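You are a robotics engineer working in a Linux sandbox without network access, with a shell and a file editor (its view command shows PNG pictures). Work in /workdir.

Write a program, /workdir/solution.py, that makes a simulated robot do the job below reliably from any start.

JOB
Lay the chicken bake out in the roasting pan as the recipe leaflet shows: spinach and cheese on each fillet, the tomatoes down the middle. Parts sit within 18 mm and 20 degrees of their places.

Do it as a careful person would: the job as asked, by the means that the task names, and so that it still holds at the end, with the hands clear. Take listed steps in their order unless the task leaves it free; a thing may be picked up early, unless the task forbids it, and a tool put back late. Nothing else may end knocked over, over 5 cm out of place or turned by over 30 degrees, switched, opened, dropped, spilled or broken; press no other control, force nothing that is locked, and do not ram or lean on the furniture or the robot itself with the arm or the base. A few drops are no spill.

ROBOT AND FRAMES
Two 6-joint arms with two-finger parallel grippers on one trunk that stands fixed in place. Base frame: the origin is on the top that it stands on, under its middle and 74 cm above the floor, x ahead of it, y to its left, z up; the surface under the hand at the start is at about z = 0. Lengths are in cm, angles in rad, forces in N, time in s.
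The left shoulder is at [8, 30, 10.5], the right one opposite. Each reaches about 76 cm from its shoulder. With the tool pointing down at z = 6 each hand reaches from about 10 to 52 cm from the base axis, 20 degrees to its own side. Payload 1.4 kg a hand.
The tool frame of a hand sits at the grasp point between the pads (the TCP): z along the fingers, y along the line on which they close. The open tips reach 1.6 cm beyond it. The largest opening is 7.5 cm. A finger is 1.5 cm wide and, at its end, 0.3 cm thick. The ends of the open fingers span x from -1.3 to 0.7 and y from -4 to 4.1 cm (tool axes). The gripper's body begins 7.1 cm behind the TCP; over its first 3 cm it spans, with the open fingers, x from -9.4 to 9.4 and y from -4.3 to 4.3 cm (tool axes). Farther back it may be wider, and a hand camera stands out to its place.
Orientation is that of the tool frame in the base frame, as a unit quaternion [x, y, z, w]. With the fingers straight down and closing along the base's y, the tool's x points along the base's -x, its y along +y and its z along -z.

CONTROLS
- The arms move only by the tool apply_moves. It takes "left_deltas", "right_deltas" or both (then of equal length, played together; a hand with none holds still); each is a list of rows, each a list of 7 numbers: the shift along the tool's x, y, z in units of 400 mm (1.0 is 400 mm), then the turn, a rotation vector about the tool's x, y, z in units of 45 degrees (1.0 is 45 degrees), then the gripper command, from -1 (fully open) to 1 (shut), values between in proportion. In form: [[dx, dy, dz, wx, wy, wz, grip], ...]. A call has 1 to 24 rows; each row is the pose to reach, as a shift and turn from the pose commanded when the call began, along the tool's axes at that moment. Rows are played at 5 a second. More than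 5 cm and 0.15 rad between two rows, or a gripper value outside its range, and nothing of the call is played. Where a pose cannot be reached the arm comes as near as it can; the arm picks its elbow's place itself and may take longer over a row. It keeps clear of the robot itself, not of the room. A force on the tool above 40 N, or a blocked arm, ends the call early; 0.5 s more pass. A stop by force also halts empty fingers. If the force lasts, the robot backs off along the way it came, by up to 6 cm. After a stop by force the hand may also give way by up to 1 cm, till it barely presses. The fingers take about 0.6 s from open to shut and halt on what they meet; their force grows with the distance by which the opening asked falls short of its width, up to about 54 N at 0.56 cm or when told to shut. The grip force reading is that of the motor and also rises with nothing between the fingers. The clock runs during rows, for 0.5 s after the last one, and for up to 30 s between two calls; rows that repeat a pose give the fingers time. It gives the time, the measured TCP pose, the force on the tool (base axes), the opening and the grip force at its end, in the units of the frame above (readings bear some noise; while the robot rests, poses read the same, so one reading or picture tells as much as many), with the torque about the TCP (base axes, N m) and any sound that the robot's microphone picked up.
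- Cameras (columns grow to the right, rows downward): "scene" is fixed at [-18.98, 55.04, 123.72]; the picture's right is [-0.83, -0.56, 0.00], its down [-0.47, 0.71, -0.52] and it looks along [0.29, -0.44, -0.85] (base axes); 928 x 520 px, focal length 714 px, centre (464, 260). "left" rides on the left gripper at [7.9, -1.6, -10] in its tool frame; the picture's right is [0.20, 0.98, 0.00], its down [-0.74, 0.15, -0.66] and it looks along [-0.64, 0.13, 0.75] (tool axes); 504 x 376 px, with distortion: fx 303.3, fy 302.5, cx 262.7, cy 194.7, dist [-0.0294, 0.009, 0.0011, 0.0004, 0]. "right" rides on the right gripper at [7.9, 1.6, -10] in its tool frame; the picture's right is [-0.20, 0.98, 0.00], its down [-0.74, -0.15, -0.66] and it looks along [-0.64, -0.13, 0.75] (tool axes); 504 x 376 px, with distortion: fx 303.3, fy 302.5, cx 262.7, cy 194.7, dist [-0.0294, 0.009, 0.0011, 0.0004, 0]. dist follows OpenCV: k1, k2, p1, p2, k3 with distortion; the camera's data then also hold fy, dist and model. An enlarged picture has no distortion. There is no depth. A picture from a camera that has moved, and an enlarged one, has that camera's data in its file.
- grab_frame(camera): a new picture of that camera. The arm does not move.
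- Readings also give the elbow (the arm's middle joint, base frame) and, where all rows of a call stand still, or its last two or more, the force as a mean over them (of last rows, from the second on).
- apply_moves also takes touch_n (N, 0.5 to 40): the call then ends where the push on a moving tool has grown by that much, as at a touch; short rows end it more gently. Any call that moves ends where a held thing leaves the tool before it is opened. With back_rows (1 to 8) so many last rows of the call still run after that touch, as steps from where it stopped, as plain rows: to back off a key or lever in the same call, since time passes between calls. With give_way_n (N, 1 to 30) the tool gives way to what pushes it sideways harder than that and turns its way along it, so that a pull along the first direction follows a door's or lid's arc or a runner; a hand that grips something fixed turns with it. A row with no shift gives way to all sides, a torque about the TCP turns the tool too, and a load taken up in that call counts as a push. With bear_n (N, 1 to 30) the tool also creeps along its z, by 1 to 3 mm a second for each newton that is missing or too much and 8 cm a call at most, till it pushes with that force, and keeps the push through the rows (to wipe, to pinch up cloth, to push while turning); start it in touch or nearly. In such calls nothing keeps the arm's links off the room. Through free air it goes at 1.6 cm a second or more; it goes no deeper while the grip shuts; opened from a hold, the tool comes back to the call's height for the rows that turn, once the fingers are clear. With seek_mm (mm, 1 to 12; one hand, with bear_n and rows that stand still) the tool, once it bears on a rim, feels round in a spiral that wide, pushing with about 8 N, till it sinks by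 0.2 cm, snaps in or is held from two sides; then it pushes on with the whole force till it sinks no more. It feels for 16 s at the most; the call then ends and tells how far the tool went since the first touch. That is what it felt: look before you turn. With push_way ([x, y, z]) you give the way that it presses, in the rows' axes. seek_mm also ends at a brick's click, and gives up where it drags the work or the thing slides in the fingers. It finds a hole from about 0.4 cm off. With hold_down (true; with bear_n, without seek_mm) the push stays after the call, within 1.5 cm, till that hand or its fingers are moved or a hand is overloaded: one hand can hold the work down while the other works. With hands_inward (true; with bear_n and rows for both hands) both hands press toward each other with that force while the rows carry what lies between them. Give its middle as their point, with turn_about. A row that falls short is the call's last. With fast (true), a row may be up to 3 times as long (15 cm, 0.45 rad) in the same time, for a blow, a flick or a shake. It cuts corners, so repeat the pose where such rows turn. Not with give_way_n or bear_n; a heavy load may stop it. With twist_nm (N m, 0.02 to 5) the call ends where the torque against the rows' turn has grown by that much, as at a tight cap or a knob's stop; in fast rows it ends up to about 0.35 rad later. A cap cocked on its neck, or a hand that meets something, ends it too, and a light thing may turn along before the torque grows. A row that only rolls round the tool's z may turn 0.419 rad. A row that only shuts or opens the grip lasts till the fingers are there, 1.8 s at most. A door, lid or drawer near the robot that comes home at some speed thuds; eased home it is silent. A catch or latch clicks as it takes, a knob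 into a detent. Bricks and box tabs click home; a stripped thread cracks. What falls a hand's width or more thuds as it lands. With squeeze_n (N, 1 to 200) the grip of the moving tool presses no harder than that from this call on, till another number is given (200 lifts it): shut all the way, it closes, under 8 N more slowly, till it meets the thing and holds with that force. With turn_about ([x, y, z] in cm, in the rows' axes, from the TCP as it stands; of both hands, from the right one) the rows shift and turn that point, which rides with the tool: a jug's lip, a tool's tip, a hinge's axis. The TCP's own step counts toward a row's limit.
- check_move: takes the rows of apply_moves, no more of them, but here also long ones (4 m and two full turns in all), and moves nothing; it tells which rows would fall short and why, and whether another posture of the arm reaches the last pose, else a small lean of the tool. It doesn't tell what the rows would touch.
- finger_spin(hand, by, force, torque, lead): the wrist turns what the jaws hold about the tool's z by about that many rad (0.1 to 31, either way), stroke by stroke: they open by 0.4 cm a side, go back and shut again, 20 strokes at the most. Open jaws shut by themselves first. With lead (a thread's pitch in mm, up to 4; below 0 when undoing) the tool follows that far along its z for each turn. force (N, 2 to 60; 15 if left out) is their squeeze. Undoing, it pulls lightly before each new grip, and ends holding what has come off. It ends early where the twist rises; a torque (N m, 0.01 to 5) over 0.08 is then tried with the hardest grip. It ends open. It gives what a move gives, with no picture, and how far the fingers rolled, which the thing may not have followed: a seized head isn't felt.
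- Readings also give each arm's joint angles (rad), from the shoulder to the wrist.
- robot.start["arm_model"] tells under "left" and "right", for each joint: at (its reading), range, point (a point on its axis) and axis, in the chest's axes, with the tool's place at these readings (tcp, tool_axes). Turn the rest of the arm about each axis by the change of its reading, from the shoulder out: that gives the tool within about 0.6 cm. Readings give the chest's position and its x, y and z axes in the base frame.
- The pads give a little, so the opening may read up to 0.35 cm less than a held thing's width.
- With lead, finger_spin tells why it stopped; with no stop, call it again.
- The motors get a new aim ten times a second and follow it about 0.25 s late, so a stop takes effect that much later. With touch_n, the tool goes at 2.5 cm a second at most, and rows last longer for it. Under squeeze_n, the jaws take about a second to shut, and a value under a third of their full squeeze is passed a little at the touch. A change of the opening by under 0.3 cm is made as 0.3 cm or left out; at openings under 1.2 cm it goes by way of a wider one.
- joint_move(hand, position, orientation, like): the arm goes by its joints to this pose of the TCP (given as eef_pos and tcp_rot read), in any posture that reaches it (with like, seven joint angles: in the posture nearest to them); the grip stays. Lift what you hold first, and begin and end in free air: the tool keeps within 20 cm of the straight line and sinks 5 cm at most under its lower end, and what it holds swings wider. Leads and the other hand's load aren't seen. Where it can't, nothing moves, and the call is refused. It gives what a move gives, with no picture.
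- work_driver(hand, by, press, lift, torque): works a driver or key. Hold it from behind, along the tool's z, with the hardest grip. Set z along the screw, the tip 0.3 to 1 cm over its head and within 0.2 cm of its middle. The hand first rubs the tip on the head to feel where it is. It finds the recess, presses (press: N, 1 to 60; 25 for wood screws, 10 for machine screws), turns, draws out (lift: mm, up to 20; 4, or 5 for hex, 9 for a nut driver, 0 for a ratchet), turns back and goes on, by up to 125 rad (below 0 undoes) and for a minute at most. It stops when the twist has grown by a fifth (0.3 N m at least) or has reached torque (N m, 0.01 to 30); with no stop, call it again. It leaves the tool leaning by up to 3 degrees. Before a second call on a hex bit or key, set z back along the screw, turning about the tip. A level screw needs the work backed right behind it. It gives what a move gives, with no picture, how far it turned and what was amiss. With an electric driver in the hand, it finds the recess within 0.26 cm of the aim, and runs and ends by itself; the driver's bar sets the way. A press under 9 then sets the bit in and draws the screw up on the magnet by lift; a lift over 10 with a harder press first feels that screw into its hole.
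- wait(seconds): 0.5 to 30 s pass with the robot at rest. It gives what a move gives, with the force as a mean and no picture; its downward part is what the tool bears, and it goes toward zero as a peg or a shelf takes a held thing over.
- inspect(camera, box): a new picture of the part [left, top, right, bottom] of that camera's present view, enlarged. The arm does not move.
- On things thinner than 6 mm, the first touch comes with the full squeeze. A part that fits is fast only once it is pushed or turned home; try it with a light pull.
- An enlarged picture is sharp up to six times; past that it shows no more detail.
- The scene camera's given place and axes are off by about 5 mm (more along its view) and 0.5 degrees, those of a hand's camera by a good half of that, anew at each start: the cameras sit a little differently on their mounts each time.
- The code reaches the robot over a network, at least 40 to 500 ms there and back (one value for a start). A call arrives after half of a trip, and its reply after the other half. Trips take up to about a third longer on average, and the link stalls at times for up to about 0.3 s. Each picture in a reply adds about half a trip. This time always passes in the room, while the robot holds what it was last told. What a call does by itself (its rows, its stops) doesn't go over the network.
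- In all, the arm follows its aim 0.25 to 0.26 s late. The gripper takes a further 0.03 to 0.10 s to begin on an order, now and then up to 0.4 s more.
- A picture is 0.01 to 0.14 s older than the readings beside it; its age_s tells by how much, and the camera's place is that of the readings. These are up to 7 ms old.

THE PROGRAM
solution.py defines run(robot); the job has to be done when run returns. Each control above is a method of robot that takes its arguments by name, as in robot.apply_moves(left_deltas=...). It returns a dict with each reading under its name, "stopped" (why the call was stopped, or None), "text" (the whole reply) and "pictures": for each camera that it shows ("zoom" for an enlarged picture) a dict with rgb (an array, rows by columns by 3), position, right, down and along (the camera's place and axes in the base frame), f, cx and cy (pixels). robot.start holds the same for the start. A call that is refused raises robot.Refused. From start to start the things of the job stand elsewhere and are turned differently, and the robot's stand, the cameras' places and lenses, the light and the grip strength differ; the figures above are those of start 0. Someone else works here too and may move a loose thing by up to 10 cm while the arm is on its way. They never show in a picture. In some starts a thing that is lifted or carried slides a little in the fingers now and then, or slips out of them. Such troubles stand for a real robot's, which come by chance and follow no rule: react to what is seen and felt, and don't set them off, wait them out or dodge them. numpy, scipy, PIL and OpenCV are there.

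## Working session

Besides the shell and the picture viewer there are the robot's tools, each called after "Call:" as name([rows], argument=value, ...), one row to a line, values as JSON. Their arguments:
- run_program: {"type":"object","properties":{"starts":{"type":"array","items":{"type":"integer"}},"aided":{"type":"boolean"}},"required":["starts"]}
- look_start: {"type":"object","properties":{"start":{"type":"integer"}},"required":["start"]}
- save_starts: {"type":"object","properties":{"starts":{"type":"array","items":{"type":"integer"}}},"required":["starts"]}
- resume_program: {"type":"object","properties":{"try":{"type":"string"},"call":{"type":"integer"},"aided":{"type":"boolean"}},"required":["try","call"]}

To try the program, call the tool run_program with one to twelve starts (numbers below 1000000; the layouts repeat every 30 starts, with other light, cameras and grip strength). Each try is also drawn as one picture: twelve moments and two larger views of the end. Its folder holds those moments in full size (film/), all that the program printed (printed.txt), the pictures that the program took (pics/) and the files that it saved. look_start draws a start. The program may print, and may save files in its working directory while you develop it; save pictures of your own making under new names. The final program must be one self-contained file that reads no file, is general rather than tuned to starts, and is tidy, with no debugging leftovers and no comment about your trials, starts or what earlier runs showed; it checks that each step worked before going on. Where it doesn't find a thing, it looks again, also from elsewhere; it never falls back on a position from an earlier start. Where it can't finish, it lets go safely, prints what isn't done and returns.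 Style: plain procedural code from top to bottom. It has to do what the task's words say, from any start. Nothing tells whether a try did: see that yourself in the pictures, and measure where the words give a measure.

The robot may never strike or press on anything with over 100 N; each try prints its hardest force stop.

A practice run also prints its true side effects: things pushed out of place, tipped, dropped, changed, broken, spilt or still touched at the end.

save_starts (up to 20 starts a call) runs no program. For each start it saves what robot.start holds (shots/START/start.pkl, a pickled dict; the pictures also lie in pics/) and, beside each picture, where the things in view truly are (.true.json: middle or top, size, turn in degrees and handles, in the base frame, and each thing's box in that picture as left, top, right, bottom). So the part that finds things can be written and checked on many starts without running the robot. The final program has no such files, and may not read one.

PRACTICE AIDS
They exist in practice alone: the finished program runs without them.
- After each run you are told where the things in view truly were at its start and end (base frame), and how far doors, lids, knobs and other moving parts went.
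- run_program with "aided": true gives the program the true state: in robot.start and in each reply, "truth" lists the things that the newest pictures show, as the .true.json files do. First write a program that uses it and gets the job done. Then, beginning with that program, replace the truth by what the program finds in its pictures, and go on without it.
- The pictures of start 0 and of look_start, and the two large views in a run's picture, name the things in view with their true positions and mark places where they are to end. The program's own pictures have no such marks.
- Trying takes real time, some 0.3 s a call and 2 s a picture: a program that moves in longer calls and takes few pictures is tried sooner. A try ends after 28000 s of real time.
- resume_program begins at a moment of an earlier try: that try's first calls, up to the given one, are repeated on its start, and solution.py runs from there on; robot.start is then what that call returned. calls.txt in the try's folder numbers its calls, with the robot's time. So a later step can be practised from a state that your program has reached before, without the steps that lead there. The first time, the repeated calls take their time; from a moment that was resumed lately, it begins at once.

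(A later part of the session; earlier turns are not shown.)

```bash
cd /workdir && cat src/a_facts.py src/b_world.py
```

```text
"""Lay the chicken bake out in the roasting pan as the recipe leaflet shows.

The hand cameras survey the table, and the same pictures calibrate the arms. Each piece is then
looked at, picked, carried, set down and looked at again. Lengths are in cm, angles in rad.
"""
from collections import Counter
from itertools import product

import cv2
import numpy as np
from numpy.lib.stride_tricks import sliding_window_view
from scipy.linalg import block_diag
from scipy.spatial.transform import Rotation

# ---------------------------------------------------------------- the recipe and the things

# The leaflet's steps in their order: piece, and place in the pan's frame (x along its long side).
CORNERS = [(-6.5, 5.5), (6.5, -5.5), (6.5, 5.5), (-6.5, -5.5)]
RECIPE = [
    [('fillet', c) for c in CORNERS],
    [('red tomato', (-9.9, 0)), ('yellow tomato', (-3.3, 0)),
     ('yellow tomato', (3.3, 0)), ('red tomato', (9.9, 0))],
    [('spinach', c) for c in CORNERS],
    [('mozzarella', c) for c in CORNERS[:2]] + [('cheddar', c) for c in CORNERS[2:]],
]
PLACES = [place for step in RECIPE for place in step]
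NEEDED = Counter(name for name, _ in PLACES)
UNDER = {'spinach': 'fillet', 'mozzarella': 'spinach', 'cheddar': 'spinach'}


def circle(radius, n=32):
    a = np.arange(n) * 2 * np.pi / n
    return radius * np.c_[np.cos(a), np.sin(a)]


def rounded_box(length, width, radius):
    a = np.linspace(0, np.pi / 2, 7)
    arc = np.c_[np.cos(a), np.sin(a)] * radius + [length / 2 - radius, width / 2 - radius]
    return np.vstack([arc, arc[::-1] * [-1, 1], -arc, arc[::-1] * [1, -1]])


def solid(outline, layers):
    """Points on a convex body: its outline, scaled, at several heights."""
    return np.vstack([np.c_[outline * scale, np.full(len(outline), z)] for scale, z in layers])


# A fillet's narrow end points along its x.
FILLET_SIDE = np.array([[-5.05, 0.6], [-4.85, 1.15], [-4.5, 1.5], [-4, 1.83], [-3, 2.21], [-2, 2.41],
                        [-1, 2.4], [0, 2.34], [1, 2.26], [2, 2.16], [3, 1.92], [4, 1.48],
                        [4.5, 1.2], [4.9, 0.8], [5.05, 0.35]])
OUTLINE = {
    'fillet': np.vstack([FILLET_SIDE, FILLET_SIDE[::-1] * [1, -1]]),
    'red tomato': circle(1.45), 'yellow tomato': circle(1.45), 'spinach': circle(2.15),
    'mozzarella': circle(1.85), 'cheddar': circle(1.85),
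    'pan': rounded_box(31, 23, 2.6),
    'fillet tray': rounded_box(21, 29, 1.6), 'topping tray': rounded_box(24, 29, 1.6),
}
HEIGHT = {'fillet': 2.2, 'red tomato': 2.6, 'yellow tomato': 2.6, 'spinach': 1.6, 'mozzarella': 1.5,
          'cheddar': 1.5, 'pan': 4.0, 'fillet tray': 1.1, 'topping tray': 1.1}
PIECES = ['fillet', 'red tomato', 'yellow tomato', 'spinach', 'mozzarella', 'cheddar']
VESSELS = ['pan', 'fillet tray', 'topping tray']
FLOOR = 0.4  # thickness of a vessel's bottom

# What makes a thing's edge in a picture, from its underside up. White cheese shows only its top.
BALL = [(0.96 * np.cos(a), 1.3 + 1.33 * np.sin(a)) for a in np.linspace(-1.4, 1.4, 11)]
LAYERS = {
    'fillet': [(0.9, 0.05), (1, 0.8), (0.93, 1.55), ((0.76, 0.67), 2.1)],
    'red tomato': BALL, 'yellow tomato': BALL,
    'spinach': [(0.9, 0.1), (0.99, 0.8), (0.93, 1.5)],
    'mozzarella': [(0.96, 1.35)],
    'cheddar': [(0.9, 0), (0.99, 0.45), (0.99, 1.25), (0.92, 1.48)],
    'pan': [(1, 3.8)], 'fillet tray': [(1, 1.0)], 'topping tray': [(1, 1.0)],
}
BODY = {name: solid(OUTLINE[name], LAYERS[name]) for name in LAYERS}

# ---------------------------------------------------------------- the robot

HANDS = ('left', 'right')
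SIDE = {'left': -1, 'right': 1}
BASE = {'left': np.array([6.0, 30.0, 10.5]), 'right': np.array([6.0, -30.0, 10.5])}
JOINT_LOW = np.array([-2.5, -1.536, 0.55, -1.536, -1.53, -2.06])  # the elbow is kept from stretching
JOINT_HIGH = np.array([2.5, 2.06, 3.054, 1.536, 1.53, 2.06])
SHOULDER, UPPER_ARM, FOREARM, WRIST, ELBOW_BEND = 2.0, 26.4, 25.22, 7.4, 0.2402
WRIST_TO_TCP = np.array([4.4, 0.0, 16.63])
TIP = 1.6  # how far the fingertips reach beyond the TCP
WIDE_OPEN = 7.5
INWARD_SWING = 1.55  # any farther round, the arm would meet the trunk
PARKED = {hand: np.array([-SIDE[hand] * 1.0, -0.1, 1.7, 1.3, 0.0, 0.0]) for hand in HANDS}

# The right hand's camera in its tool frame (columns: right, down, along); the left one mirrors it.
CAMERA_PLACE = {hand: np.array([7.9, 1.6 * SIDE[hand], -10.0]) for hand in HANDS}
CAMERA_AXES = {'right': np.array([[-0.2032, -0.7393, -0.6419], [0.9791, -0.1524, -0.1345],
                                  [0.0017, -0.6558, 0.7549]])}
CAMERA_AXES['left'] = CAMERA_AXES['right'] * [[-1, 1, 1], [1, -1, -1], [-1, 1, 1]]

# Cross sections of a finger in the tool frame: z, least x, greatest x, thickness.
FINGER = np.array([[1.6, -0.7, 0.7, 0.3], [-1.0, -2.0, 0.7, 0.85], [-4.0, -4.5, 0.8, 1.9],
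                   [-6.0, -8.5, 1.0, 2.7]])

# What must not meet the robot, as balls (x, y, z, radius) in the right hand's tool frame.
HAND_BALLS = np.array([[8.6, 2.0, -10.8, 2.0], [4.3, 0.3, -12.6, 1.5], [-4.4, 0, -13, 4.0],
                       [-1, 0, -9, 2.5], [-8, 0, -9, 2.5]])
FINGER_BALLS = np.array([[-0.1, 0, 0.9, 1.1], [-0.1, 0.15, -1.1, 1.4], [0.1, 1.1, -3.6, 1.3],
                         [-0.3, 1.6, -6.2, 1.7], [-3, 0.35, -2.8, 1.8], [-5, 0.95, -5.6, 2.3],
                         [-8.1, 1.4, -5.9, 1.9]])
WRIST_MOTOR = np.array([-7.0, 0, 0, 3.5])  # from the wrist's middle; it does not roll with the hand

# The robot's parts as rounded boxes: middle, half sizes, radius.
ARM_FOOT = (0, 0.1, -6.2), (0.25, 7.2, 0), 3.6
ARM_SHOULDER = (1.2, 0, -0.3), (0.4, 0, 0.4), 4.7
ARM_UPPER = (0.2, 0, 13), (0.7, 1.4, 13), 2.2
TRUNK = [((-0.3, 0, 0), (0, 0, 3.8), 5.1), ((-1, 0, 30), (0, 0, 30), 2.0)]


def turn(axis, angle):
    """Rotation matrix about x, y or z (0, 1, 2); a stack of them for an array of angles."""
    i, j = (axis + 1) % 3, (axis + 2) % 3
    rot = np.zeros(np.shape(angle) + (3, 3))
    rot[..., axis, axis] = 1
    rot[..., i, i] = rot[..., j, j] = np.cos(angle)
    rot[..., j, i] = np.sin(angle)
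    rot[..., i, j] = -np.sin(angle)
    return rot


def wrap(angle):
    return (angle + np.pi) % (2 * np.pi) - np.pi


def attitude(heading, tilt, cant):
    """Fingers down and closing across the heading; tilt swings their tips along it, cant across it."""
    return turn(2, heading) @ turn(0, cant) @ turn(1, np.pi - tilt)


def forward(hand, q):
    """Place and axes of the tool for the six joint angles, or for a stack of postures."""
    q = np.moveaxis(q, -1, 0)
    fore = q[1] + q[2] - ELBOW_BEND
    pitch = q[1] + q[2] + q[3]
    out = SHOULDER + UPPER_ARM * np.sin(q[1]) + FOREARM * np.sin(fore) + WRIST * np.sin(pitch)
    up = UPPER_ARM * np.cos(q[1]) + FOREARM * np.cos(fore) + WRIST * np.cos(pitch)
    rot = turn(2, q[0]) @ turn(1, pitch) @ turn(0, q[4]) @ turn(2, q[5])
    wrist = np.stack([out * np.cos(q[0]), out * np.sin(q[0]), up], -1)
    return BASE[hand] + wrist + rot @ WRIST_TO_TCP, rot


def inverse(hand, place, rot):
    """Joint angles for one tool pose or a stack of them; NaN beyond the arm's length."""
    w = place - rot @ WRIST_TO_TCP - BASE[hand]
    q0 = np.arctan2(w[..., 1], w[..., 0])
    m = turn(2, -q0) @ rot
    pitch = np.arctan2(m[..., 0, 2], m[..., 2, 2]) % (2 * np.pi)
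    out = np.hypot(w[..., 0], w[..., 1]) - SHOULDER - WRIST * np.sin(pitch)
    up = w[..., 2] - WRIST * np.cos(pitch)
    cos = (out ** 2 + up ** 2 - UPPER_ARM ** 2 - FOREARM ** 2) / (2 * UPPER_ARM * FOREARM)
    bend = np.arccos(np.where(abs(cos) <= 1, cos, np.nan))
    q1 = np.arctan2(out, up) - np.arctan2(FOREARM * np.sin(bend), UPPER_ARM + FOREARM * cos)
    q2 = bend + ELBOW_BEND
    return np.stack([q0, q1, q2, pitch - q1 - q2, -np.arcsin(np.clip(m[..., 1, 2], -1, 1)),
                     np.arctan2(m[..., 1, 0], m[..., 1, 1])], -1)


def joint_room(q):
    """How far the tightest joint is from its limit; below zero where the pose is out of reach."""
    return np.nan_to_num(np.minimum(q - JOINT_LOW, JOINT_HIGH - q), nan=-9).min(-1)


def box_distance(points, middle, half, radius):
    return np.linalg.norm(np.maximum(abs(points - middle) - half, 0), axis=-1) - radius


def wrist_motor(hand, q):
    place, rot = forward(hand, q)
    return place - rot @ WRIST_TO_TCP + rot @ turn(2, -q[..., 5]) @ WRIST_MOTOR[:3]


def body_room(hand, q, gap):
    """Distance of a hand from the trunk, from its own arm and from the other one, parked."""
    place, rot = forward(hand, q)
    finger = FINGER_BALLS + [0, gap / 2, 0, 0]
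    balls = np.vstack([HAND_BALLS * [1, SIDE[hand], 1, 1], finger, finger * [1, -1, 1, 1]])
    points = balls[:, :3] @ np.swapaxes(rot, -1, -2) + place[..., None, :]
    points = np.concatenate([points, wrist_motor(hand, q)[..., None, :]], -2)
    distances = [box_distance(points, *part) for part in TRUNK]
    for arm, joints in {**PARKED, hand: q}.items():
        turned = (points - BASE[arm]) @ turn(2, joints[..., 0])
        raised = (turned - [SHOULDER, 0, 0]) @ turn(1, joints[..., 1])
        distances += [box_distance(points - BASE[arm], *ARM_FOOT), box_distance(turned, *ARM_SHOULDER),
                      box_distance(raised, *ARM_UPPER)]
    return (np.min(distances, 0) - np.r_[balls[:, 3], WRIST_MOTOR[3]]).min(-1)


def read_joints(hand, reply):
    a, side = reply[hand + '_joint angles'], SIDE[hand]
    return np.array([side * a[0], a[1], a[3], a[4], side * (a[5] - np.pi / 2), side * a[6]])


def finger_sections(gap, side):
    """The four corners of each cross section of one finger, in the tool frame."""
    return np.array([[[x, side * (gap / 2 + y), z] for x in (low, high) for y in (0, thick)]
                     for z, low, high, thick in FINGER])


# ---------------------------------------------------------------- what is known of the world

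# One vector with its covariance holds each arm's errors and each thing's x, y, underside z and yaw.
OFFSETS, SHIFT, MOUNT_TURN, MOUNT_SHIFT = slice(0, 6), slice(6, 9), slice(9, 12), slice(12, 15)
EDGE_BIAS = {name: 15 + k for k, name in enumerate(BODY)}
ARM_DOUBT = np.r_[np.radians([1.5, 1.5, 1.5, 4, 2.5, 2.5]), [0.5] * 3, [0.005] * 3, [0.3] * 3,
                  [0.7] * len(BODY)]
ARM_AT = {'left': 0, 'right': len(ARM_DOUBT)}
SWAY_DOUBT = np.radians([0.12, 0.15, 0.15, 0.2, 0.2, 0.2])  # play of the joints, anew in each look
VESSEL_DOUBT = [1, 1, 0.05, 0.1]

# Maps of the table seen from above: columns along x, rows along y.
CELL, MAP_LOW, MAP_SIZE = 0.25, np.array([-4.0, -68.0]), (288, 592)
GRID = MAP_LOW + CELL * np.dstack(np.meshgrid(np.arange(MAP_SIZE[0]), np.arange(MAP_SIZE[1])))
FIXTURES = ([(rounded_box(7.6, 20.4, 0.3) + (5.6, y), 1.0) for y in (-30, 30)]  # outline, height
            + [(circle(3.5) + (6, y), 15.0) for y in (-30, 30)]
            + [(circle(5), 9.0), (circle(2) + (-1, 0), 40.0)])
LEAFLET_WIDTH, LEAFLET_LEAN = 42, np.radians(22)
WALLS = {'pan': [(1.1, 3.0), (1.5, 2.0), (1.9, 1.0), (2.3, FLOOR)],  # steps inward: inset, height
         'fillet tray': [(0.9, FLOOR)], 'topping tray': [(0.9, FLOOR)]}


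def new_world(start):
    joints = {hand: read_joints(hand, start) for hand in HANDS}
    return {
        'x': np.zeros(2 * len(ARM_DOUBT)), 'cov': np.diag(np.tile(ARM_DOUBT, 2) ** 2),
        'things': [], 'leaflet': None,
        'reply': start, 'home': joints,
        'aim': dict(joints),  # the posture last commanded
        'adrift': dict.fromkeys(HANDS, False),  # whether a stop has left that posture in doubt
        'gap': dict.fromkeys(HANDS, WIDE_OPEN), 'held': dict.fromkeys(HANDS),
        'slid': np.zeros(3),  # how far the held piece is from its planned place, in the tool frame
        'sway': dict.fromkeys(HANDS, np.zeros(6)),
        'cast': dict.fromkeys(HANDS, np.zeros(2)),  # each camera's colour cast
        'stale': True,  # whether a survey is due
        'surveys': 0, 'idle': 0,  # surveys in all, and since a piece was last touched
        'counted': 0,  # pieces found in the last survey
        'attempts': Counter(), 'passed': set(),  # by place of the recipe
        'baulked': [],  # hand and tool pose of each grasp that did not work
    }


def arm_errors(world, hand):
    return world['x'][ARM_AT[hand]:ARM_AT[hand] + len(ARM_DOUBT)]


def arm_shift(world, hand, errors):
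    """The readings place the TCP well at the start posture, whatever the joint offsets are."""
    home = world['home'][hand]
    return errors[SHIFT] + forward(hand, home)[0] - forward(hand, home + errors[OFFSETS])[0]


def true_tool(world, hand, q, errors=None):
    """Where the tool truly is when its joints read q."""
    errors = arm_errors(world, hand) if errors is None else errors
    place, rot = forward(hand, q + errors[OFFSETS])
    return place + arm_shift(world, hand, errors), rot


def joints_for(world, hand, place, rot):
    """The joint readings at which the tool truly has this pose."""
    errors = arm_errors(world, hand)
    q = inverse(hand, place - arm_shift(world, hand, errors), rot)
    return q - errors[OFFSETS] - world['sway'][hand]


def add_thing(world, name, pose, doubt=None):
    thing = {'name': name, 'at': len(world['x']), 'seen': 0, 'missed': 0, 'vote': 0}
    world['x'] = np.r_[world['x'], pose]
    world['cov'] = block_diag(world['cov'], np.diag(np.square(doubt or fresh_doubt(name, pose[2]))))
    world['things'].append(thing)
    return thing


def pose_of(world, thing):
    return world['x'][thing['at']:thing['at'] + 4].copy()


def reset_thing(world, thing, pose):
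    """Put a thing at a pose that the next pictures are free to correct."""
    part = slice(thing['at'], thing['at'] + 4)
    world['x'][part] = pose
    world['cov'][part, :] = world['cov'][:, part] = 0
    world['cov'][part, part] = np.diag(np.square(fresh_doubt(thing['name'], pose[2])))


def fresh_doubt(name, height):
    if name in VESSELS:
        return VESSEL_DOUBT
    return [1, 1, 0.05 if height < 1 else 0.2, 0.2 if name == 'fillet' else 0.001]


def things_named(world, *names):
    return [thing for thing in world['things'] if thing['name'] in names]


def count_pieces(world, *names):
    """How many such pieces are known, on the table or in a hand."""
    return sum(thing['name'] in names for thing in [*world['things'], *world['held'].values()] if thing)


def to_table(pose, points):
    """From a thing's frame to the table's, for points of two or three coordinates."""
    n = np.shape(points)[-1]
    return points @ turn(2, pose[3])[:n, :n].T + pose[:n]


def to_thing(pose, points):
    n = np.shape(points)[-1]
    return (points - pose[:n]) @ turn(2, pose[3])[:n, :n]


def covers(world, thing, spot, margin=0.0):
    """Whether a spot lies inside a thing's outline by more than the margin."""
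    local = to_thing(pose_of(world, thing), spot[:2])
    outline = OUTLINE[thing['name']].astype(np.float32)
    return cv2.pointPolygonTest(outline, (float(local[0]), float(local[1])), True) > margin


def load_on(world, piece):
    """The pieces that lie on a piece."""
    level = pose_of(world, piece)[2] + 0.6 * HEIGHT[piece['name']]
    return [other for other in things_named(world, *PIECES)
            if pose_of(world, other)[2] > level and covers(world, piece, pose_of(world, other), -1.0)]


def held_points(world, hand):
    """Points on the piece that a hand holds, in its tool frame."""
    held = world['held'][hand]
    place, rot = held['grasp']
    return (to_table(held['pose'], BODY[held['name']]) - place) @ rot + world['slid']


def cells(points):
    """Index of the map's cells under the points."""
    index = np.rint((points[..., :2] - MAP_LOW) / CELL).astype(int)
    return np.clip(index[..., 1], 0, MAP_SIZE[1] - 1), np.clip(index[..., 0], 0, MAP_SIZE[0] - 1)


def paint(image, outline, value):
    cv2.fillConvexPoly(image, np.rint((outline - MAP_LOW) / CELL * 16).astype(np.int32), float(value),
                       shift=4)


def relief(world, without=()):
    """Maps of the height of everything on the table, and of which thing is uppermost."""
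    height, owner = np.zeros((2, MAP_SIZE[1], MAP_SIZE[0]), np.float32)
    for thing in sorted(world['things'], key=lambda t: (t['name'] in PIECES, pose_of(world, t)[2])):
        if thing in without:
            continue
        name, pose = thing['name'], pose_of(world, thing)
        outline = OUTLINE[name]
        paint(height, to_table(pose, outline), pose[2] + HEIGHT[name])
        paint(owner, to_table(pose, outline), thing['at'])
        for inset, z in WALLS.get(name, []):
            paint(height, to_table(pose, outline * (1 - inset / outline.max(0))), z)
    if world['leaflet'] is not None:
        for back in np.arange(0, 5, 0.5):
            outline = to_table(world['leaflet'], rounded_box(15, LEAFLET_WIDTH + 2, 0.1) + [7.5 + back, 0])
            paint(height, outline, (back + 0.5) / np.tan(LEAFLET_LEAN))
            paint(owner, outline, 1)
    for outline, z in FIXTURES:
        paint(height, outline, z)
        paint(owner, outline, 1)
    return height, owner


# ---------------------------------------------------------------- pictures

OPEN_ROWS = 298  # the gripper's body fills the rest of a hand camera's picture

# The image in which each thing stands out, and those, with their gains, that fall off at its edge.
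COLOUR = {'fillet': 'pink', 'red tomato': 'red', 'yellow tomato': 'orange', 'cheddar': 'orange',
          'spinach': 'green', **dict.fromkeys(VESSELS, 'grey')}
EDGES = {**{name: [(colour, 1)] for name, colour in COLOUR.items()}, 'spinach': [('dark green', 0.6)],
         'mozzarella': [('light', 6), ('light', -3.5), ('cream', 10)]}


def ramp(value, zero, one):
    return np.clip((value - zero) / (one - zero), 0, 1)


def make_view(world, hand, picture):
    """A hand camera's picture without distortion, as images of how strongly it shows each colour."""
    f, cx, cy = picture['f'], picture['cx'], picture['cy']
    lens = np.array([[f, 0, cx], [0, picture.get('fy', f), cy], [0, 0, 1]])
    ideal = np.array([[f, 0, cx], [0, f, cy], [0, 0, 1]])
    rgb = cv2.undistort(np.ascontiguousarray(picture['rgb']), lens,
                        np.array(picture.get('dist', np.zeros(5)), float), None, ideal)
    log = np.log(cv2.GaussianBlur(rgb[:OPEN_ROWS].astype(np.float32), (0, 0), 0.8) + 8)
    light, red, yellow = log.mean(2), log[..., 0] - log[..., 1], log[..., 1] - log[..., 2]
    grey = (red < 0.09) & (red > -0.15) & (abs(yellow) < 0.16) & (light > 4.6) & (light < 5.4)
    if grey.mean() > 0.06:
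        world['cast'][hand] = np.array([np.median(red[grey]), np.median(yellow[grey])])
    red, yellow = red - float(world['cast'][hand][0]), yellow - float(world['cast'][hand][1])
    green = ramp(0.3 * yellow - red, 0.03, 0.16) * ramp(red, 0.12, 0.04) * ramp(light, 5.2, 4.8)
    green = cv2.morphologyEx(green, cv2.MORPH_CLOSE, np.ones((5, 5)))
    images = {
        'light': light, 'hue': red / np.maximum(yellow, 0.1),
        'pink': ramp(red - 0.7 * yellow, 0.0, 0.2) * ramp(red, 1.1, 0.8),
        'red': ramp(red - 0.5 * yellow, 0.25, 0.7),
        'orange': np.sqrt(np.maximum(red + yellow + 0.1, 0)) * 1.5 * ramp(red, -0.08, 0.0),
        'green': green, 'dark green': green - cv2.morphologyEx(light, cv2.MORPH_OPEN, np.ones((5, 5))),
        'cream': yellow * ramp(yellow, 0.3, 0.15), 'grey': ramp(red + yellow, 0.35, 0.1),
    }
    view = {key: image.astype(np.float16) for key, image in images.items()}
    view.update(hand=hand, q=read_joints(hand, world['reply']), sway=np.zeros(6), lens=ideal,
                gap=world['reply'][hand + '_finger_gap'])
    view['open'] = open_part(view, [held_points(world, hand)] if world['held'][hand] else [])
    return view


def project(view, cam, points):
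    eye, axes = cam
    ray = (points - eye) @ axes @ view['lens'].T
    return ray[..., :2] / np.maximum(ray[..., 2:], 1)


def mount(hand, errors):
    """The camera's place and axes in the tool frame."""
    return (CAMERA_PLACE[hand] + errors[MOUNT_SHIFT],
            Rotation.from_rotvec(errors[MOUNT_TURN]).as_matrix() @ CAMERA_AXES[hand])


def camera(world, view, errors=None, sway=None):
    """The camera's true place and axes over the table."""
    hand = view['hand']
    errors = arm_errors(world, hand) if errors is None else errors
    place, rot = true_tool(world, hand, view['q'] + (view['sway'] if sway is None else sway), errors)
    eye, axes = mount(hand, errors)
    return place + rot @ eye, rot @ axes


def open_part(view, held):
    """Mask of the pixels that show neither the gripper nor the bodies that it holds."""
    mask = np.zeros(view['light'].shape, np.uint8)
    mask[3:-3, 3:-3] = 1
    fingers = [finger_sections(view['gap'], side)[k:k + 2].reshape(-1, 3)
               for side in (-1, 1) for k in range(len(FINGER) - 1)]
    cam = CAMERA_PLACE[view['hand']], CAMERA_AXES[view['hand']]
    for part in fingers + held:
        hull = cv2.convexHull(project(view, cam, part).astype(np.int32))
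        cv2.fillConvexPoly(mask, hull, 0)
        cv2.polylines(mask, [hull], True, 0, 20)
    return mask


def sample(image, pixels):
    pixels = np.atleast_2d(pixels).astype(np.float32)
    flat = pixels.reshape(-1, 1, 2)
    return cv2.remap(image.astype(np.float32), flat, None, cv2.INTER_LINEAR).reshape(pixels.shape[:-1])


def on_plane(view, cam, pixel, z):
    """The point at height z that a pixel shows."""
    eye, axes = cam
    ray = axes @ np.linalg.solve(view['lens'], [*pixel, 1])
    return eye + ray * (z - eye[2]) / ray[2]


def from_above(view, cam, image, z):
    """An image laid onto the map as if all it shows were at height z; zero where seen too flat."""
    eye, axes = cam
    plane = np.array([[CELL, 0, MAP_LOW[0] - eye[0]], [0, CELL, MAP_LOW[1] - eye[1]],
                      [0, 0, z - eye[2]]])
    top = cv2.warpPerspective(image.astype(np.float32), view['lens'] @ axes.T @ plane, MAP_SIZE,
                              flags=cv2.INTER_LINEAR | cv2.WARP_INVERSE_MAP)
    steep = np.zeros_like(top)
    paint(steep, circle(1.5 * (eye[2] - z)) + eye[:2], 1)
    return top * steep


def band(name, yaw, inner, outer):
    """Averaging kernel over the band between two offsets from a thing's outline."""
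    half = OUTLINE[name].max(0)
    size = int((np.linalg.norm(OUTLINE[name], axis=1).max() + 2) / CELL)
    kernel = np.zeros((2 * size + 1, 2 * size + 1), np.float32)
    for offset, value in ((outer, 1), (inner, 0)):
        if offset > -half.min():
            outline = to_table([0, 0, 0, yaw], OUTLINE[name] * (1 + offset / half))
            cv2.fillConvexPoly(kernel, np.rint((outline / CELL + size) * 16).astype(np.int32), value,
                               shift=4)
    return kernel / kernel.sum()


def smooth(image, kernel):
    return cv2.filter2D(image, -1, kernel, borderType=cv2.BORDER_CONSTANT)


def white_discs(view, cam, shown):
    """Map of how well a closed round edge encloses a plain, bright, colourless spot."""
    light = from_above(view, cam, view['light'], 1.9)
    slope = cv2.Sobel(light, -1, 1, 0, scale=1 / 8) + 1j * cv2.Sobel(light, -1, 0, 1, scale=1 / 8)
    lines = slope ** 2 / (abs(slope) ** 2 + 0.012 ** 2) * cv2.erode(shown, None)
    ring = band('mozzarella', 0, -0.35, 0.2)
    steps = np.arange(len(ring)) - len(ring) // 2
    across = 2 * np.arctan2(steps[:, None], steps[None, :])
    score = (smooth(lines.real.astype(np.float32), ring * np.cos(across))
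             + smooth(lines.imag.astype(np.float32), ring * np.sin(across)))
    core = band('mozzarella', 0, -9, -1.1)
    grey = smooth(from_above(view, cam, view['grey'], 1.9), core)
    plain = smooth(abs(slope).astype(np.float32), core) < 0.025
    return 1.3 * score * plain * (grey > 0.6) * (light > 4.3)


def spot_pieces(world, view):
    """Likely pieces in a picture: name, pixel and yaw of each."""
    cam = camera(world, view)
    shown = from_above(view, cam, view['open'], 1.9)
    spots = []
    for name in PIECES:
        yaws = np.arange(12) * np.pi / 12 if name == 'fillet' else [0.0]
        if name == 'mozzarella':
            scores = np.array([white_discs(view, cam, shown)])
        else:
            ink = from_above(view, cam, view[COLOUR[name]] * view['open'], 1.9)
            scores = np.array([smooth(ink, band(name, yaw, -9, -0.15))
                               - smooth(ink, band(name, yaw, 0.5, 1.2)) for yaw in yaws])
        best = scores.max(0)
        for row, col in np.argwhere((best > 0.55) & (best == cv2.dilate(best, np.ones((13, 13))))):
            pixel = project(view, cam, np.r_[GRID[row, col], 1.9])
            hue = np.median(sample(view['hue'], pixel + circle(6)))
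            if {'yellow tomato': hue < 0.23, 'cheddar': 0.23 <= hue < 0.55}.get(name, True):
                spots.append({'name': name, 'pixel': pixel, 'yaw': yaws[scores[:, row, col].argmax()],
                              'score': best[row, col], 'view': view})
    return spots
```

```bash
cd /workdir && cat src/c_fit.py
```

```text
# ---------------------------------------------------------------- fitting the world to the pictures

EDGE_NOISE = {'mozzarella': 4.0, 'spinach': 3.0, 'pan': 3.0}  # pixels, where it is not 2


def silhouette(view, cam, name, pose):
    """Points round a thing's edge as the camera sees it: in its frame, as pixels, and outward."""
    body = BODY[name]
    if name in VESSELS:
        flat, order = body[:, :2], np.arange(len(body))
    else:
        flat = project(view, cam, to_table(pose, body))
        order = cv2.convexHull(flat.astype(np.float32), returnPoints=False)[:, 0]
    order = np.r_[order, order[0]]
    way = np.r_[0, np.cumsum(np.linalg.norm(np.diff(flat[order], axis=0), axis=1))]
    count = 72 if name in VESSELS else 40 if name == 'fillet' else 28
    marks = (np.arange(count) + 0.5) * way[-1] / count
    local = np.stack([np.interp(marks, way, body[order, k]) for k in range(3)], 1)
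    pixel = project(view, cam, to_table(pose, local))
    along = np.roll(pixel, -1, 0) - np.roll(pixel, 1, 0)
    normal = along[:, ::-1] * [1, -1] / (np.linalg.norm(along, axis=1, keepdims=True) + 1e-9)
    outward = project(view, cam, to_table(pose, local * [1.02, 1.02, 1])) - pixel
    return local, pixel, normal * np.sign(np.sign((outward * normal).sum(1)).sum())


def unhidden(maps, eye, points, at):
    """Which points the camera sees past all things but the one they belong to."""
    height, owner = maps
    rise = np.arange(0.5, 14, 0.4)[:, None, None]
    ray = points + (eye - points) * rise / (eye[2] - points[:, 2:])
    return ~((height[cells(ray)] > ray[..., 2]) & (owner[cells(ray)] != at)).any(0)


def find_edges(view, name, pixel, normal, reach):
    """How far out from each pixel the thing's colour ends, and whether there is such an edge."""
    half = 3 if name == 'mozzarella' else 6
    steps = np.arange(-2 * reach - half, 2 * reach + half + 1) / 2
    line = pixel[:, None] + steps[None, :, None] * normal[:, None]
    kernel = np.r_[np.ones(half), 0, -np.ones(half)] / half
    drop = np.max([gain * sliding_window_view(sample(view[image], line), len(kernel), 1) @ kernel
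                   for image, gain in EDGES[name]], 0)
    steps = steps[half:-half]
    peak = (drop >= np.roll(drop, 1, 1)) & (drop >= np.roll(drop, -1, 1)) & (abs(steps) < reach)
    best = (np.minimum(drop, 1.5) * peak * np.exp(-(steps / reach) ** 2)).argmax(1)
    each = np.arange(len(pixel))
    return steps[best], (drop * peak)[each, best] > 0.25, sample(view['open'], line).min(1) > 0.99


def fit_outline(view, cam, maps, name, at, guess, reaches):
    """Slide a thing's outline from the guess onto its edges in one picture."""
    pose, sighting = np.array(guess, float), None
    doubt = np.array([1, 1, 0.5, 0.15 if name == 'fillet' or name in VESSELS else 0.001])
    for reach in reaches:
        local, pixel, normal = silhouette(view, cam, name, pose)
        points = to_table(pose, local)
        offset, found, free = find_edges(view, name, pixel, normal, reach)
        free &= unhidden(maps, cam[0], points, at)
        free &= np.linalg.norm(points[:, :2] - cam[0][:2], axis=1) < 1.5 * (cam[0][2] - points[:, 2])
        if name in VESSELS:
            beyond = points + 0.8 * (points - pose[:3]) / np.linalg.norm(local, axis=1, keepdims=True)
            table = cells(cam[0] + (beyond - cam[0]) * cam[0][2] / (cam[0][2] - beyond[:, 2:]))
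            free &= (maps[1][table] == 0) | ((maps[1][table] == at) & (maps[0][table] > 3.5))
        found &= free
        edge = pixel + offset[:, None] * normal
        slope = np.stack([((project(view, cam, to_table(pose + d, local)) - pixel) * normal).sum(1) / 0.01
                          for d in np.eye(4) * 0.01], 1)
        step = np.zeros(4)
        for scale in (reach, reach / 2, 1.5):
            weight = found / (1 + ((offset - slope @ step) / scale) ** 2) / 4
            step = np.linalg.solve(slope.T @ (slope * weight[:, None]) + np.diag(doubt ** -2),
                                   slope.T @ (weight * offset) - (pose - guess) / doubt ** 2)
        pose = pose + step
        miss = np.where(found, abs(offset - slope @ step), 9)[free]
        slack = {'spinach': 0.22, 'fillet': 0.18, 'pan': 0.3}.get(name, 0.14)
        slack = max(1.3, slack * view['lens'][0, 0] / np.linalg.norm(pose[:3] - cam[0]))
        sighting = {'view': view, 'name': name, 'at': at, 'pose': pose, 'local': local[found],
                    'edge': edge[found], 'normal': normal[found], 'shown': free.mean(),
                    'share': (miss < slack).sum() / max(free.sum(), 1),
                    'cost': np.minimum(miss / slack, 2).sum() / max(free.sum(), 1)}
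        if found.sum() < 4:
            break
    return sighting


def misses(view, cam, sightings, x, errors, nudge=np.zeros(4)):
    """Pixels by which the things' outlines pass the edges found for them."""
    points = np.vstack([to_table(x[s['at']:s['at'] + 4] + nudge, s['local']) for s in sightings])
    edge, normal = (np.vstack([s[key] for s in sightings]) for key in ('edge', 'normal'))
    bias = np.concatenate([[errors[EDGE_BIAS[s['name']]] * s['local'].any()] * len(s['edge'])
                           for s in sightings])
    return ((project(view, cam, points) - edge) * normal).sum(1) + bias


def adjust(world, sightings, scales=(6, 3, 2, 1.5), sway=SWAY_DOUBT):
    """Bring the arms' errors and the things' poses in line with the sightings, by least squares."""
    views = list({id(s['view']): s['view'] for s in sightings}.values())
    size, arm = len(world['x']), len(ARM_DOUBT)
    prior = np.r_[world['x'], np.zeros(6 * len(views))]
    known = block_diag(np.linalg.inv(world['cov']), np.diag(np.tile(sway, len(views)) ** -2))
    x = prior.copy()
    for scale in scales:
        normal, pull = known.copy(), known @ (prior - x)
        for k, view in enumerate(views):
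            mine = [s for s in sightings if s['view'] is view]
            own = np.r_[ARM_AT[view['hand']] + np.arange(arm), size + 6 * k + np.arange(6)]
            cam = camera(world, view, x[own[:arm]], x[own[arm:]])
            miss = misses(view, cam, mine, x, x[own])
            slope = np.zeros((len(miss), len(x)))
            for column, d in zip(own, np.eye(len(own)) * 1e-4):
                trial = x[own] + d
                moved = camera(world, view, trial[:arm], trial[arm:])
                slope[:, column] = (misses(view, moved, mine, x, trial) - miss) / 1e-4
            at = np.concatenate([[s['at']] * len(s['edge']) for s in mine])
            for column, d in enumerate(np.eye(4) * 1e-4):
                slope[np.arange(len(miss)), at + column] = (misses(view, cam, mine, x, x[own], d) - miss) / 1e-4
            noise = np.concatenate([[EDGE_NOISE.get(s['name'], 2.0)] * len(s['edge']) for s in mine])
            weight = 1 / (1 + (miss / scale) ** 2) / noise ** 2
            normal += slope.T @ (slope * weight[:, None])
            pull -= slope.T @ (weight * miss)
        x += np.linalg.solve(normal, pull)
    world['x'], world['cov'] = x[:size], np.linalg.inv(normal)[:size, :size]
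    for k, view in enumerate(views):
        view['sway'] = x[size + 6 * k:size + 6 * k + 6]


def calibrate_mount(world, hand, views):
    """The fingertips, seen in every picture, tell where the camera sits on the hand."""
    view = views[0]
    light = np.percentile([np.exp(v['light'], dtype=np.float32) for v in views], 70, axis=0)
    tips = np.array([[0.7, side * (view['gap'] / 2 + 0.15), TIP] for side in (-1, 1)])
    errors = arm_errors(world, hand)
    expected = project(view, mount(hand, errors), tips)
    found = []
    for u, v in expected.astype(int):
        window = light[v - 30:v + 30, u - 35:u + 35]
        rows, cols = np.nonzero(window < np.percentile(window, [3, 70]).mean())
        found.append([u - 35 + cols[rows <= rows.min() + 2].mean(), v - 30 + rows.min() - 1.5])
    miss = (found - expected).ravel()
    if abs(miss).max() < 25:
        slope = np.zeros((4, len(world['x'])))
        for k, d in enumerate(np.eye(len(errors)) * 1e-4):
            slope[:, ARM_AT[hand] + k] = (project(view, mount(hand, errors + d), tips) - expected).ravel() / 1e-4
        gain = world['cov'] @ slope.T @ np.linalg.inv(slope @ world['cov'] @ slope.T + np.eye(4))
        world['x'] += gain @ miss
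        world['cov'] -= gain @ slope @ world['cov']


def calibrate_roughly(world, spots):
    """First values for the arms' errors, from pieces whose middles show in several pictures."""
    spots = sorted((s for s in spots if s['score'] > 0.7 and s['name'] != 'mozzarella'),
                   key=lambda s: -s['score'])
    trial = dict(world)
    for radius in (2.5, 2.0, 1.5, 1.2):
        places = np.array([on_plane(s['view'], camera(trial, s['view']), s['pixel'], 1.5) for s in spots])
        trial = dict(world, things=[])
        sightings, left = [], list(range(len(spots)))
        while left:
            name, middle = spots[left[0]]['name'], places[left[0]]
            for _ in range(3):
                near = [k for k in left if spots[k]['name'] == name
                        and np.linalg.norm(places[k] - middle) < radius * (1.5 if name == 'fillet' else 1)]
                middle = places[near].mean(0)
            left = [k for k in left[1:] if k not in near]
            if len(near) > 2:
                pose = [*middle[:2], 0.3 + HEIGHT[name] / 2, 0]
                at = add_thing(trial, name, pose, [5, 5, 0.2, 0.001])['at']
                sightings += [{'view': spots[k]['view'], 'name': name, 'at': at, 'local': np.zeros((2, 3)),
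                               'edge': np.tile(spots[k]['pixel'], (2, 1)), 'normal': np.eye(2)} for k in near]
        if not sightings:
            return
        adjust(trial, sightings, (30, 12, 6, 4))
    world['x'] = trial['x'][:len(world['x'])]


def mosaic(world, views, z, images):
    """Mean over the views, on the map, of the images that a function gives for each view."""
    total = 0
    for view in views:
        cam = camera(world, view)
        total = total + np.array([from_above(view, cam, image * view['open'], z)
                                  for image in (1, *images(view))])
    return total[1:] / (total[0] + 0.5)


def vessel_marks(view):
    light, grey = view['light'].astype(np.float32), view['grey']
    crinkle = ramp(cv2.blur(abs(light - cv2.blur(light, (9, 9))), (9, 9)), 0.012, 0.035)
    return 2 * grey - 1, crinkle * grey, view['pink'], view['green']


def best_match(score, yaws):
    """The pose on the map at which a score map, made for each yaw, is highest, and that score."""
    peaks = [(cv2.minMaxLoc(score(yaw)), yaw) for yaw in yaws]
    (_, best, _, (col, row)), yaw = max(peaks, key=lambda peak: peak[0][1])
    return np.r_[GRID[row, col], 0, yaw], best


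def find_vessels(world, views):
    """Find the pan, the trays and the leaflet's foot, all grey on wood. What they hold moves along."""
    yaws, taken = np.radians(np.arange(-180, 0, 3)), np.zeros(MAP_SIZE[::-1], np.float32)
    for name in sorted(VESSELS, key=lambda name: not things_named(world, name)):
        grey, foil, pink, green = mosaic(world, views, HEIGHT[name], vessel_marks)
        inside = 2 * {'pan': foil, 'fillet tray': pink, 'topping tray': green}[name] - 3 * taken
        old = things_named(world, name)
        near = np.linalg.norm(GRID - pose_of(world, old[0])[:2], axis=2) < 15 if old else 1

        def likeness(yaw):
            rim = smooth(grey, band(name, yaw, -1.5, 0) - 0.5 * band(name, yaw, 0.1, 1.2))
            return near * (rim + smooth(inside, band(name, yaw, -99, -2.5)))

        pose, score = best_match(likeness, yaws)
        if score < 0.7:
            world['things'] = [t for t in world['things'] if t not in old]
            continue
        paint(taken, to_table(pose, OUTLINE[name]), 1)
        if not old:
            add_thing(world, name, pose)
            continue
        before = pose_of(world, old[0])
        pose[3] = before[3] + wrap(2 * (pose[3] - before[3])) / 2
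        if np.linalg.norm(pose[:2] - before[:2]) + 15 * abs(pose[3] - before[3]) > 1.3:
            for piece in [p for p in things_named(world, *PIECES) if covers(world, old[0], pose_of(world, p))]:
                was = pose_of(world, piece)
                now = np.r_[to_table(pose, to_thing(before, was[:3])), was[3] + pose[3] - before[3]]
                reset_thing(world, piece, now)
            reset_thing(world, old[0], pose)
    grey = mosaic(world, views, 0, vessel_marks)[0] * (1 - taken) * (GRID[..., 0] > 42).astype(np.float32)
    steps = np.dstack(np.meshgrid(*[np.arange(-90, 91) * CELL] * 2))

    def foot(yaw):
        back, along = np.moveaxis(to_thing([0, 0, 0, yaw], steps), 2, 0)
        kernel = np.sign(back) * (abs(back) < 2) * (abs(along) < LEAFLET_WIDTH / 2)
        return smooth(grey, kernel / abs(kernel).sum())

    pose, score = best_match(foot, np.radians(np.arange(-14, 15, 2)))
    if score > 0.4:
        world['leaflet'] = pose


def fits_of(world, views, maps, name, at, pose, reaches):
    """A thing's outline fitted in every view that shows some of it."""
    fits = []
    for view in views:
        cam = camera(world, view)
        if sample(view['open'], project(view, cam, to_table(pose, BODY[name]))).mean() > 0.12:
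            fits.append(fit_outline(view, cam, maps, name, at, pose, reaches))
    return fits


def is_seen(fit):
    if fit['name'] in VESSELS:
        return fit['shown'] > 0.1 and fit['share'] > 0.55
    return fit['shown'] > 0.45 and fit['share'] > 0.68


def is_missed(fit):
    return fit['shown'] > (0.2 if fit['name'] in VESSELS else 0.6) and fit['share'] < 0.4


def narrow_end_vote(world, fits, maps):
    """Above zero where a fillet's outline fits better as it is than turned end for end."""
    vote = 0
    for fit in fits:
        if fit['shown'] > 0.7:
            other = fit_outline(fit['view'], camera(world, fit['view']), maps, 'fillet', fit['at'],
                                fit['pose'] + [0, 0, 0, np.pi], (6, 4))
            vote += (other['cost'] - fit['cost']) * (is_seen(fit) or is_seen(other))
    return vote


def check_thing(world, views, maps, thing):
    """A known thing's outline fitted in the views; a fillet is turned end for end if they say so."""
    name, at = thing['name'], thing['at']
    reaches = (14, 8, 5) if name in VESSELS else (12, 6, 4)
    fits = fits_of(world, views, maps, name, at, pose_of(world, thing), reaches)
    if name == 'fillet':
        thing['vote'] = min(thing['vote'] + narrow_end_vote(world, fits, maps), 2)
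        if thing['vote'] < 0:
            thing['vote'] *= -1
            world['x'][at + 3] += np.pi
            fits = fits_of(world, views, maps, name, at, pose_of(world, thing), reaches)
    thing['seen'], thing['missed'] = sum(map(is_seen, fits)), sum(map(is_missed, fits))
    return [fit for fit in fits if is_seen(fit)]


def resting_poses(world, maps, spot):
    """Where on its line of sight a spotted piece could rest on what is known to be there."""
    view, name = spot['view'], spot['name']
    cam = camera(world, view)
    middle = LAYERS[name][0][1] if name == 'mozzarella' else HEIGHT[name] / 2
    for z in np.arange(6, -0.1, -0.2):
        place = on_plane(view, cam, spot['pixel'], z + middle)
        ground = maps[0][cells(place)]
        if z - 0.15 < ground < z + 0.15:
            for yaw in (0, np.pi) if name == 'fillet' else (0,):
                yield np.r_[place[:2], ground, spot['yaw'] + yaw]


def is_known(world, spot):
    """Whether a known piece of that colour shows where one was spotted."""
    view, name = spot['view'], spot['name']
    cam = camera(world, view)
    alike = ('cheddar', 'yellow tomato') if name in ('cheddar', 'yellow tomato') else (name,)
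    for piece in things_named(world, *alike):
        pixels = project(view, cam, to_table(pose_of(world, piece), BODY[piece['name']]))
        if cv2.pointPolygonTest(cv2.convexHull(pixels.astype(np.float32)), tuple(spot['pixel']), False) > 0:
            return True
    return False


def add_new_pieces(world, views, spots):
    """Take into the world each spotted piece that it lacks and that the pictures bear out."""
    sightings, maps = [], relief(world)
    for spot in sorted(spots, key=lambda s: (PIECES.index(s['name']), -s['score'])):
        view, name = spot['view'], spot['name']
        if is_known(world, spot) or (name == 'mozzarella' and count_pieces(world, name) >= NEEDED[name]):
            continue
        cam = camera(world, view)
        fits = [(fit_outline(view, cam, maps, name, -1, pose, (10, 6, 4)), pose[2])
                for pose in resting_poses(world, maps, spot)]
        fits = [(fit, z) for fit, z in fits
                if fit['shown'] > 0.65 and fit['share'] > 0.8 and abs(fit['pose'][2] - z) < 1]
        if not fits:
            continue
        fit, z = min(fits, key=lambda f: f[0]['cost'] + 0.3 * abs(f[0]['pose'][2] - f[1]))
        ray = fit['pose'][:3] - cam[0]
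        pose = np.r_[fit['pose'][:3] + ray * (z - fit['pose'][2]) / ray[2], fit['pose'][3]]
        piece = add_thing(world, name, pose)
        seen = check_thing(world, views, maps, piece)
        if piece['seen'] < max(min(len(views), 2), 2 * piece['missed']):
            world['things'].remove(piece)
            continue
        sightings += seen
        maps = relief(world)
    return sightings


def check_things(world, views):
    """Sightings of the known things. A piece that is plainly gone is forgotten, unless it is covered."""
    maps, sightings = relief(world), []
    for thing in sorted(world['things'], key=lambda t: -pose_of(world, t)[2]):
        covered = thing['name'] in PIECES and load_on(world, thing)
        if covered and thing['name'] != 'fillet':
            continue
        seen = check_thing(world, views, maps, thing)
        if thing['name'] in PIECES and not covered and thing['missed'] > thing['seen']:
            world['things'].remove(thing)
        else:
            sightings += seen
    return sightings


def merge_doubles(world):
    """Of two pieces that have come to lie at one place, keep the one seen more often."""
    kept = []
    for piece in sorted(things_named(world, *PIECES), key=lambda piece: -piece['seen']):
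        place = pose_of(world, piece)[:3]
        if any(np.linalg.norm(place - other) < 1.0 for other in kept):
            world['things'].remove(piece)
        kept.append(place)


def observe_table(world, views):
    """Bring the world up to date with pictures of the whole table."""
    spots = [spot for view in views for spot in spot_pieces(world, view)]
    if not world['things']:
        calibrate_roughly(world, spots)
    for thing in world['things']:
        reset_thing(world, thing, pose_of(world, thing))
    find_vessels(world, views)
    for _ in range(2):
        adjust(world, check_things(world, views) + add_new_pieces(world, views, spots))
        merge_doubles(world)


def observe_held_fillet(world, view):
    """Find how far the held fillet is off its place in the fingers, as if it still lay where it was taken."""
    hand = view['hand']
    pose, (place, rot) = world['held'][hand]['pose'], world['held'][hand]['grasp']
    eye, axes = mount(hand, arm_errors(world, hand))
    cam, bare = (place + rot @ eye, rot @ axes), dict(view, open=open_part(view, []))
    nothing = np.zeros((2, MAP_SIZE[1], MAP_SIZE[0]))
    guesses = [np.r_[to_table(pose, np.array([x, 0, z])), pose[3]] for x in range(-4, 5) for z in (0, -1.2)]
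    fits = [fit_outline(bare, cam, nothing, 'fillet', 0, guess, (14, 8, 5)) for guess in guesses]
    fit = min((fit for fit in fits if is_seen(fit)), key=lambda fit: fit['cost'], default=None)
    if fit:
        slid = (fit['pose'] - pose)[:3] @ rot * [1, 0, 1]
        if np.linalg.norm(slid - world['slid']) > 0.5:
            world['slid'] = slid


def observe_near(world, view):
    """Bring the world up to date with one picture. False if it shows that a vessel has been moved."""
    hand, maps = view['hand'], relief(world)
    own = ARM_AT[hand] + np.arange(9)
    world['cov'][own, own] += (0.03 * ARM_DOUBT[:9]) ** 2
    rough = [fit for thing in world['things'] for fit in
             fits_of(world, [view], maps, thing['name'], thing['at'], pose_of(world, thing), (20, 10, 5))]
    adjust(dict(world, cov=world['cov'] * 1e-3), list(filter(is_seen, rough)), (12, 6, 3, 2), 3 * SWAY_DOUBT)
    sightings, cam = check_things(world, [view]), camera(world, view)
    in_place = not any(vessel['missed'] for vessel in things_named(world, *VESSELS))
    for fit in sightings:
        thing = next(thing for thing in world['things'] if thing['at'] == fit['at'])
        pixels = abs(misses(view, cam, [fit], world['x'], arm_errors(world, hand))).mean()
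        off = pixels * np.linalg.norm(to_table(fit['pose'], fit['local']) - cam[0], axis=1).mean() / view['lens'][0, 0]
        if thing['name'] in VESSELS:
            in_place &= off < 0.5
        elif off > 0.25:
            reset_thing(world, thing, pose_of(world, thing))
    if in_place:
        adjust(world, sightings + add_new_pieces(world, [view], spot_pieces(world, view)))
        merge_doubles(world)
    world['sway'][hand] = view['sway']
    return in_place
```

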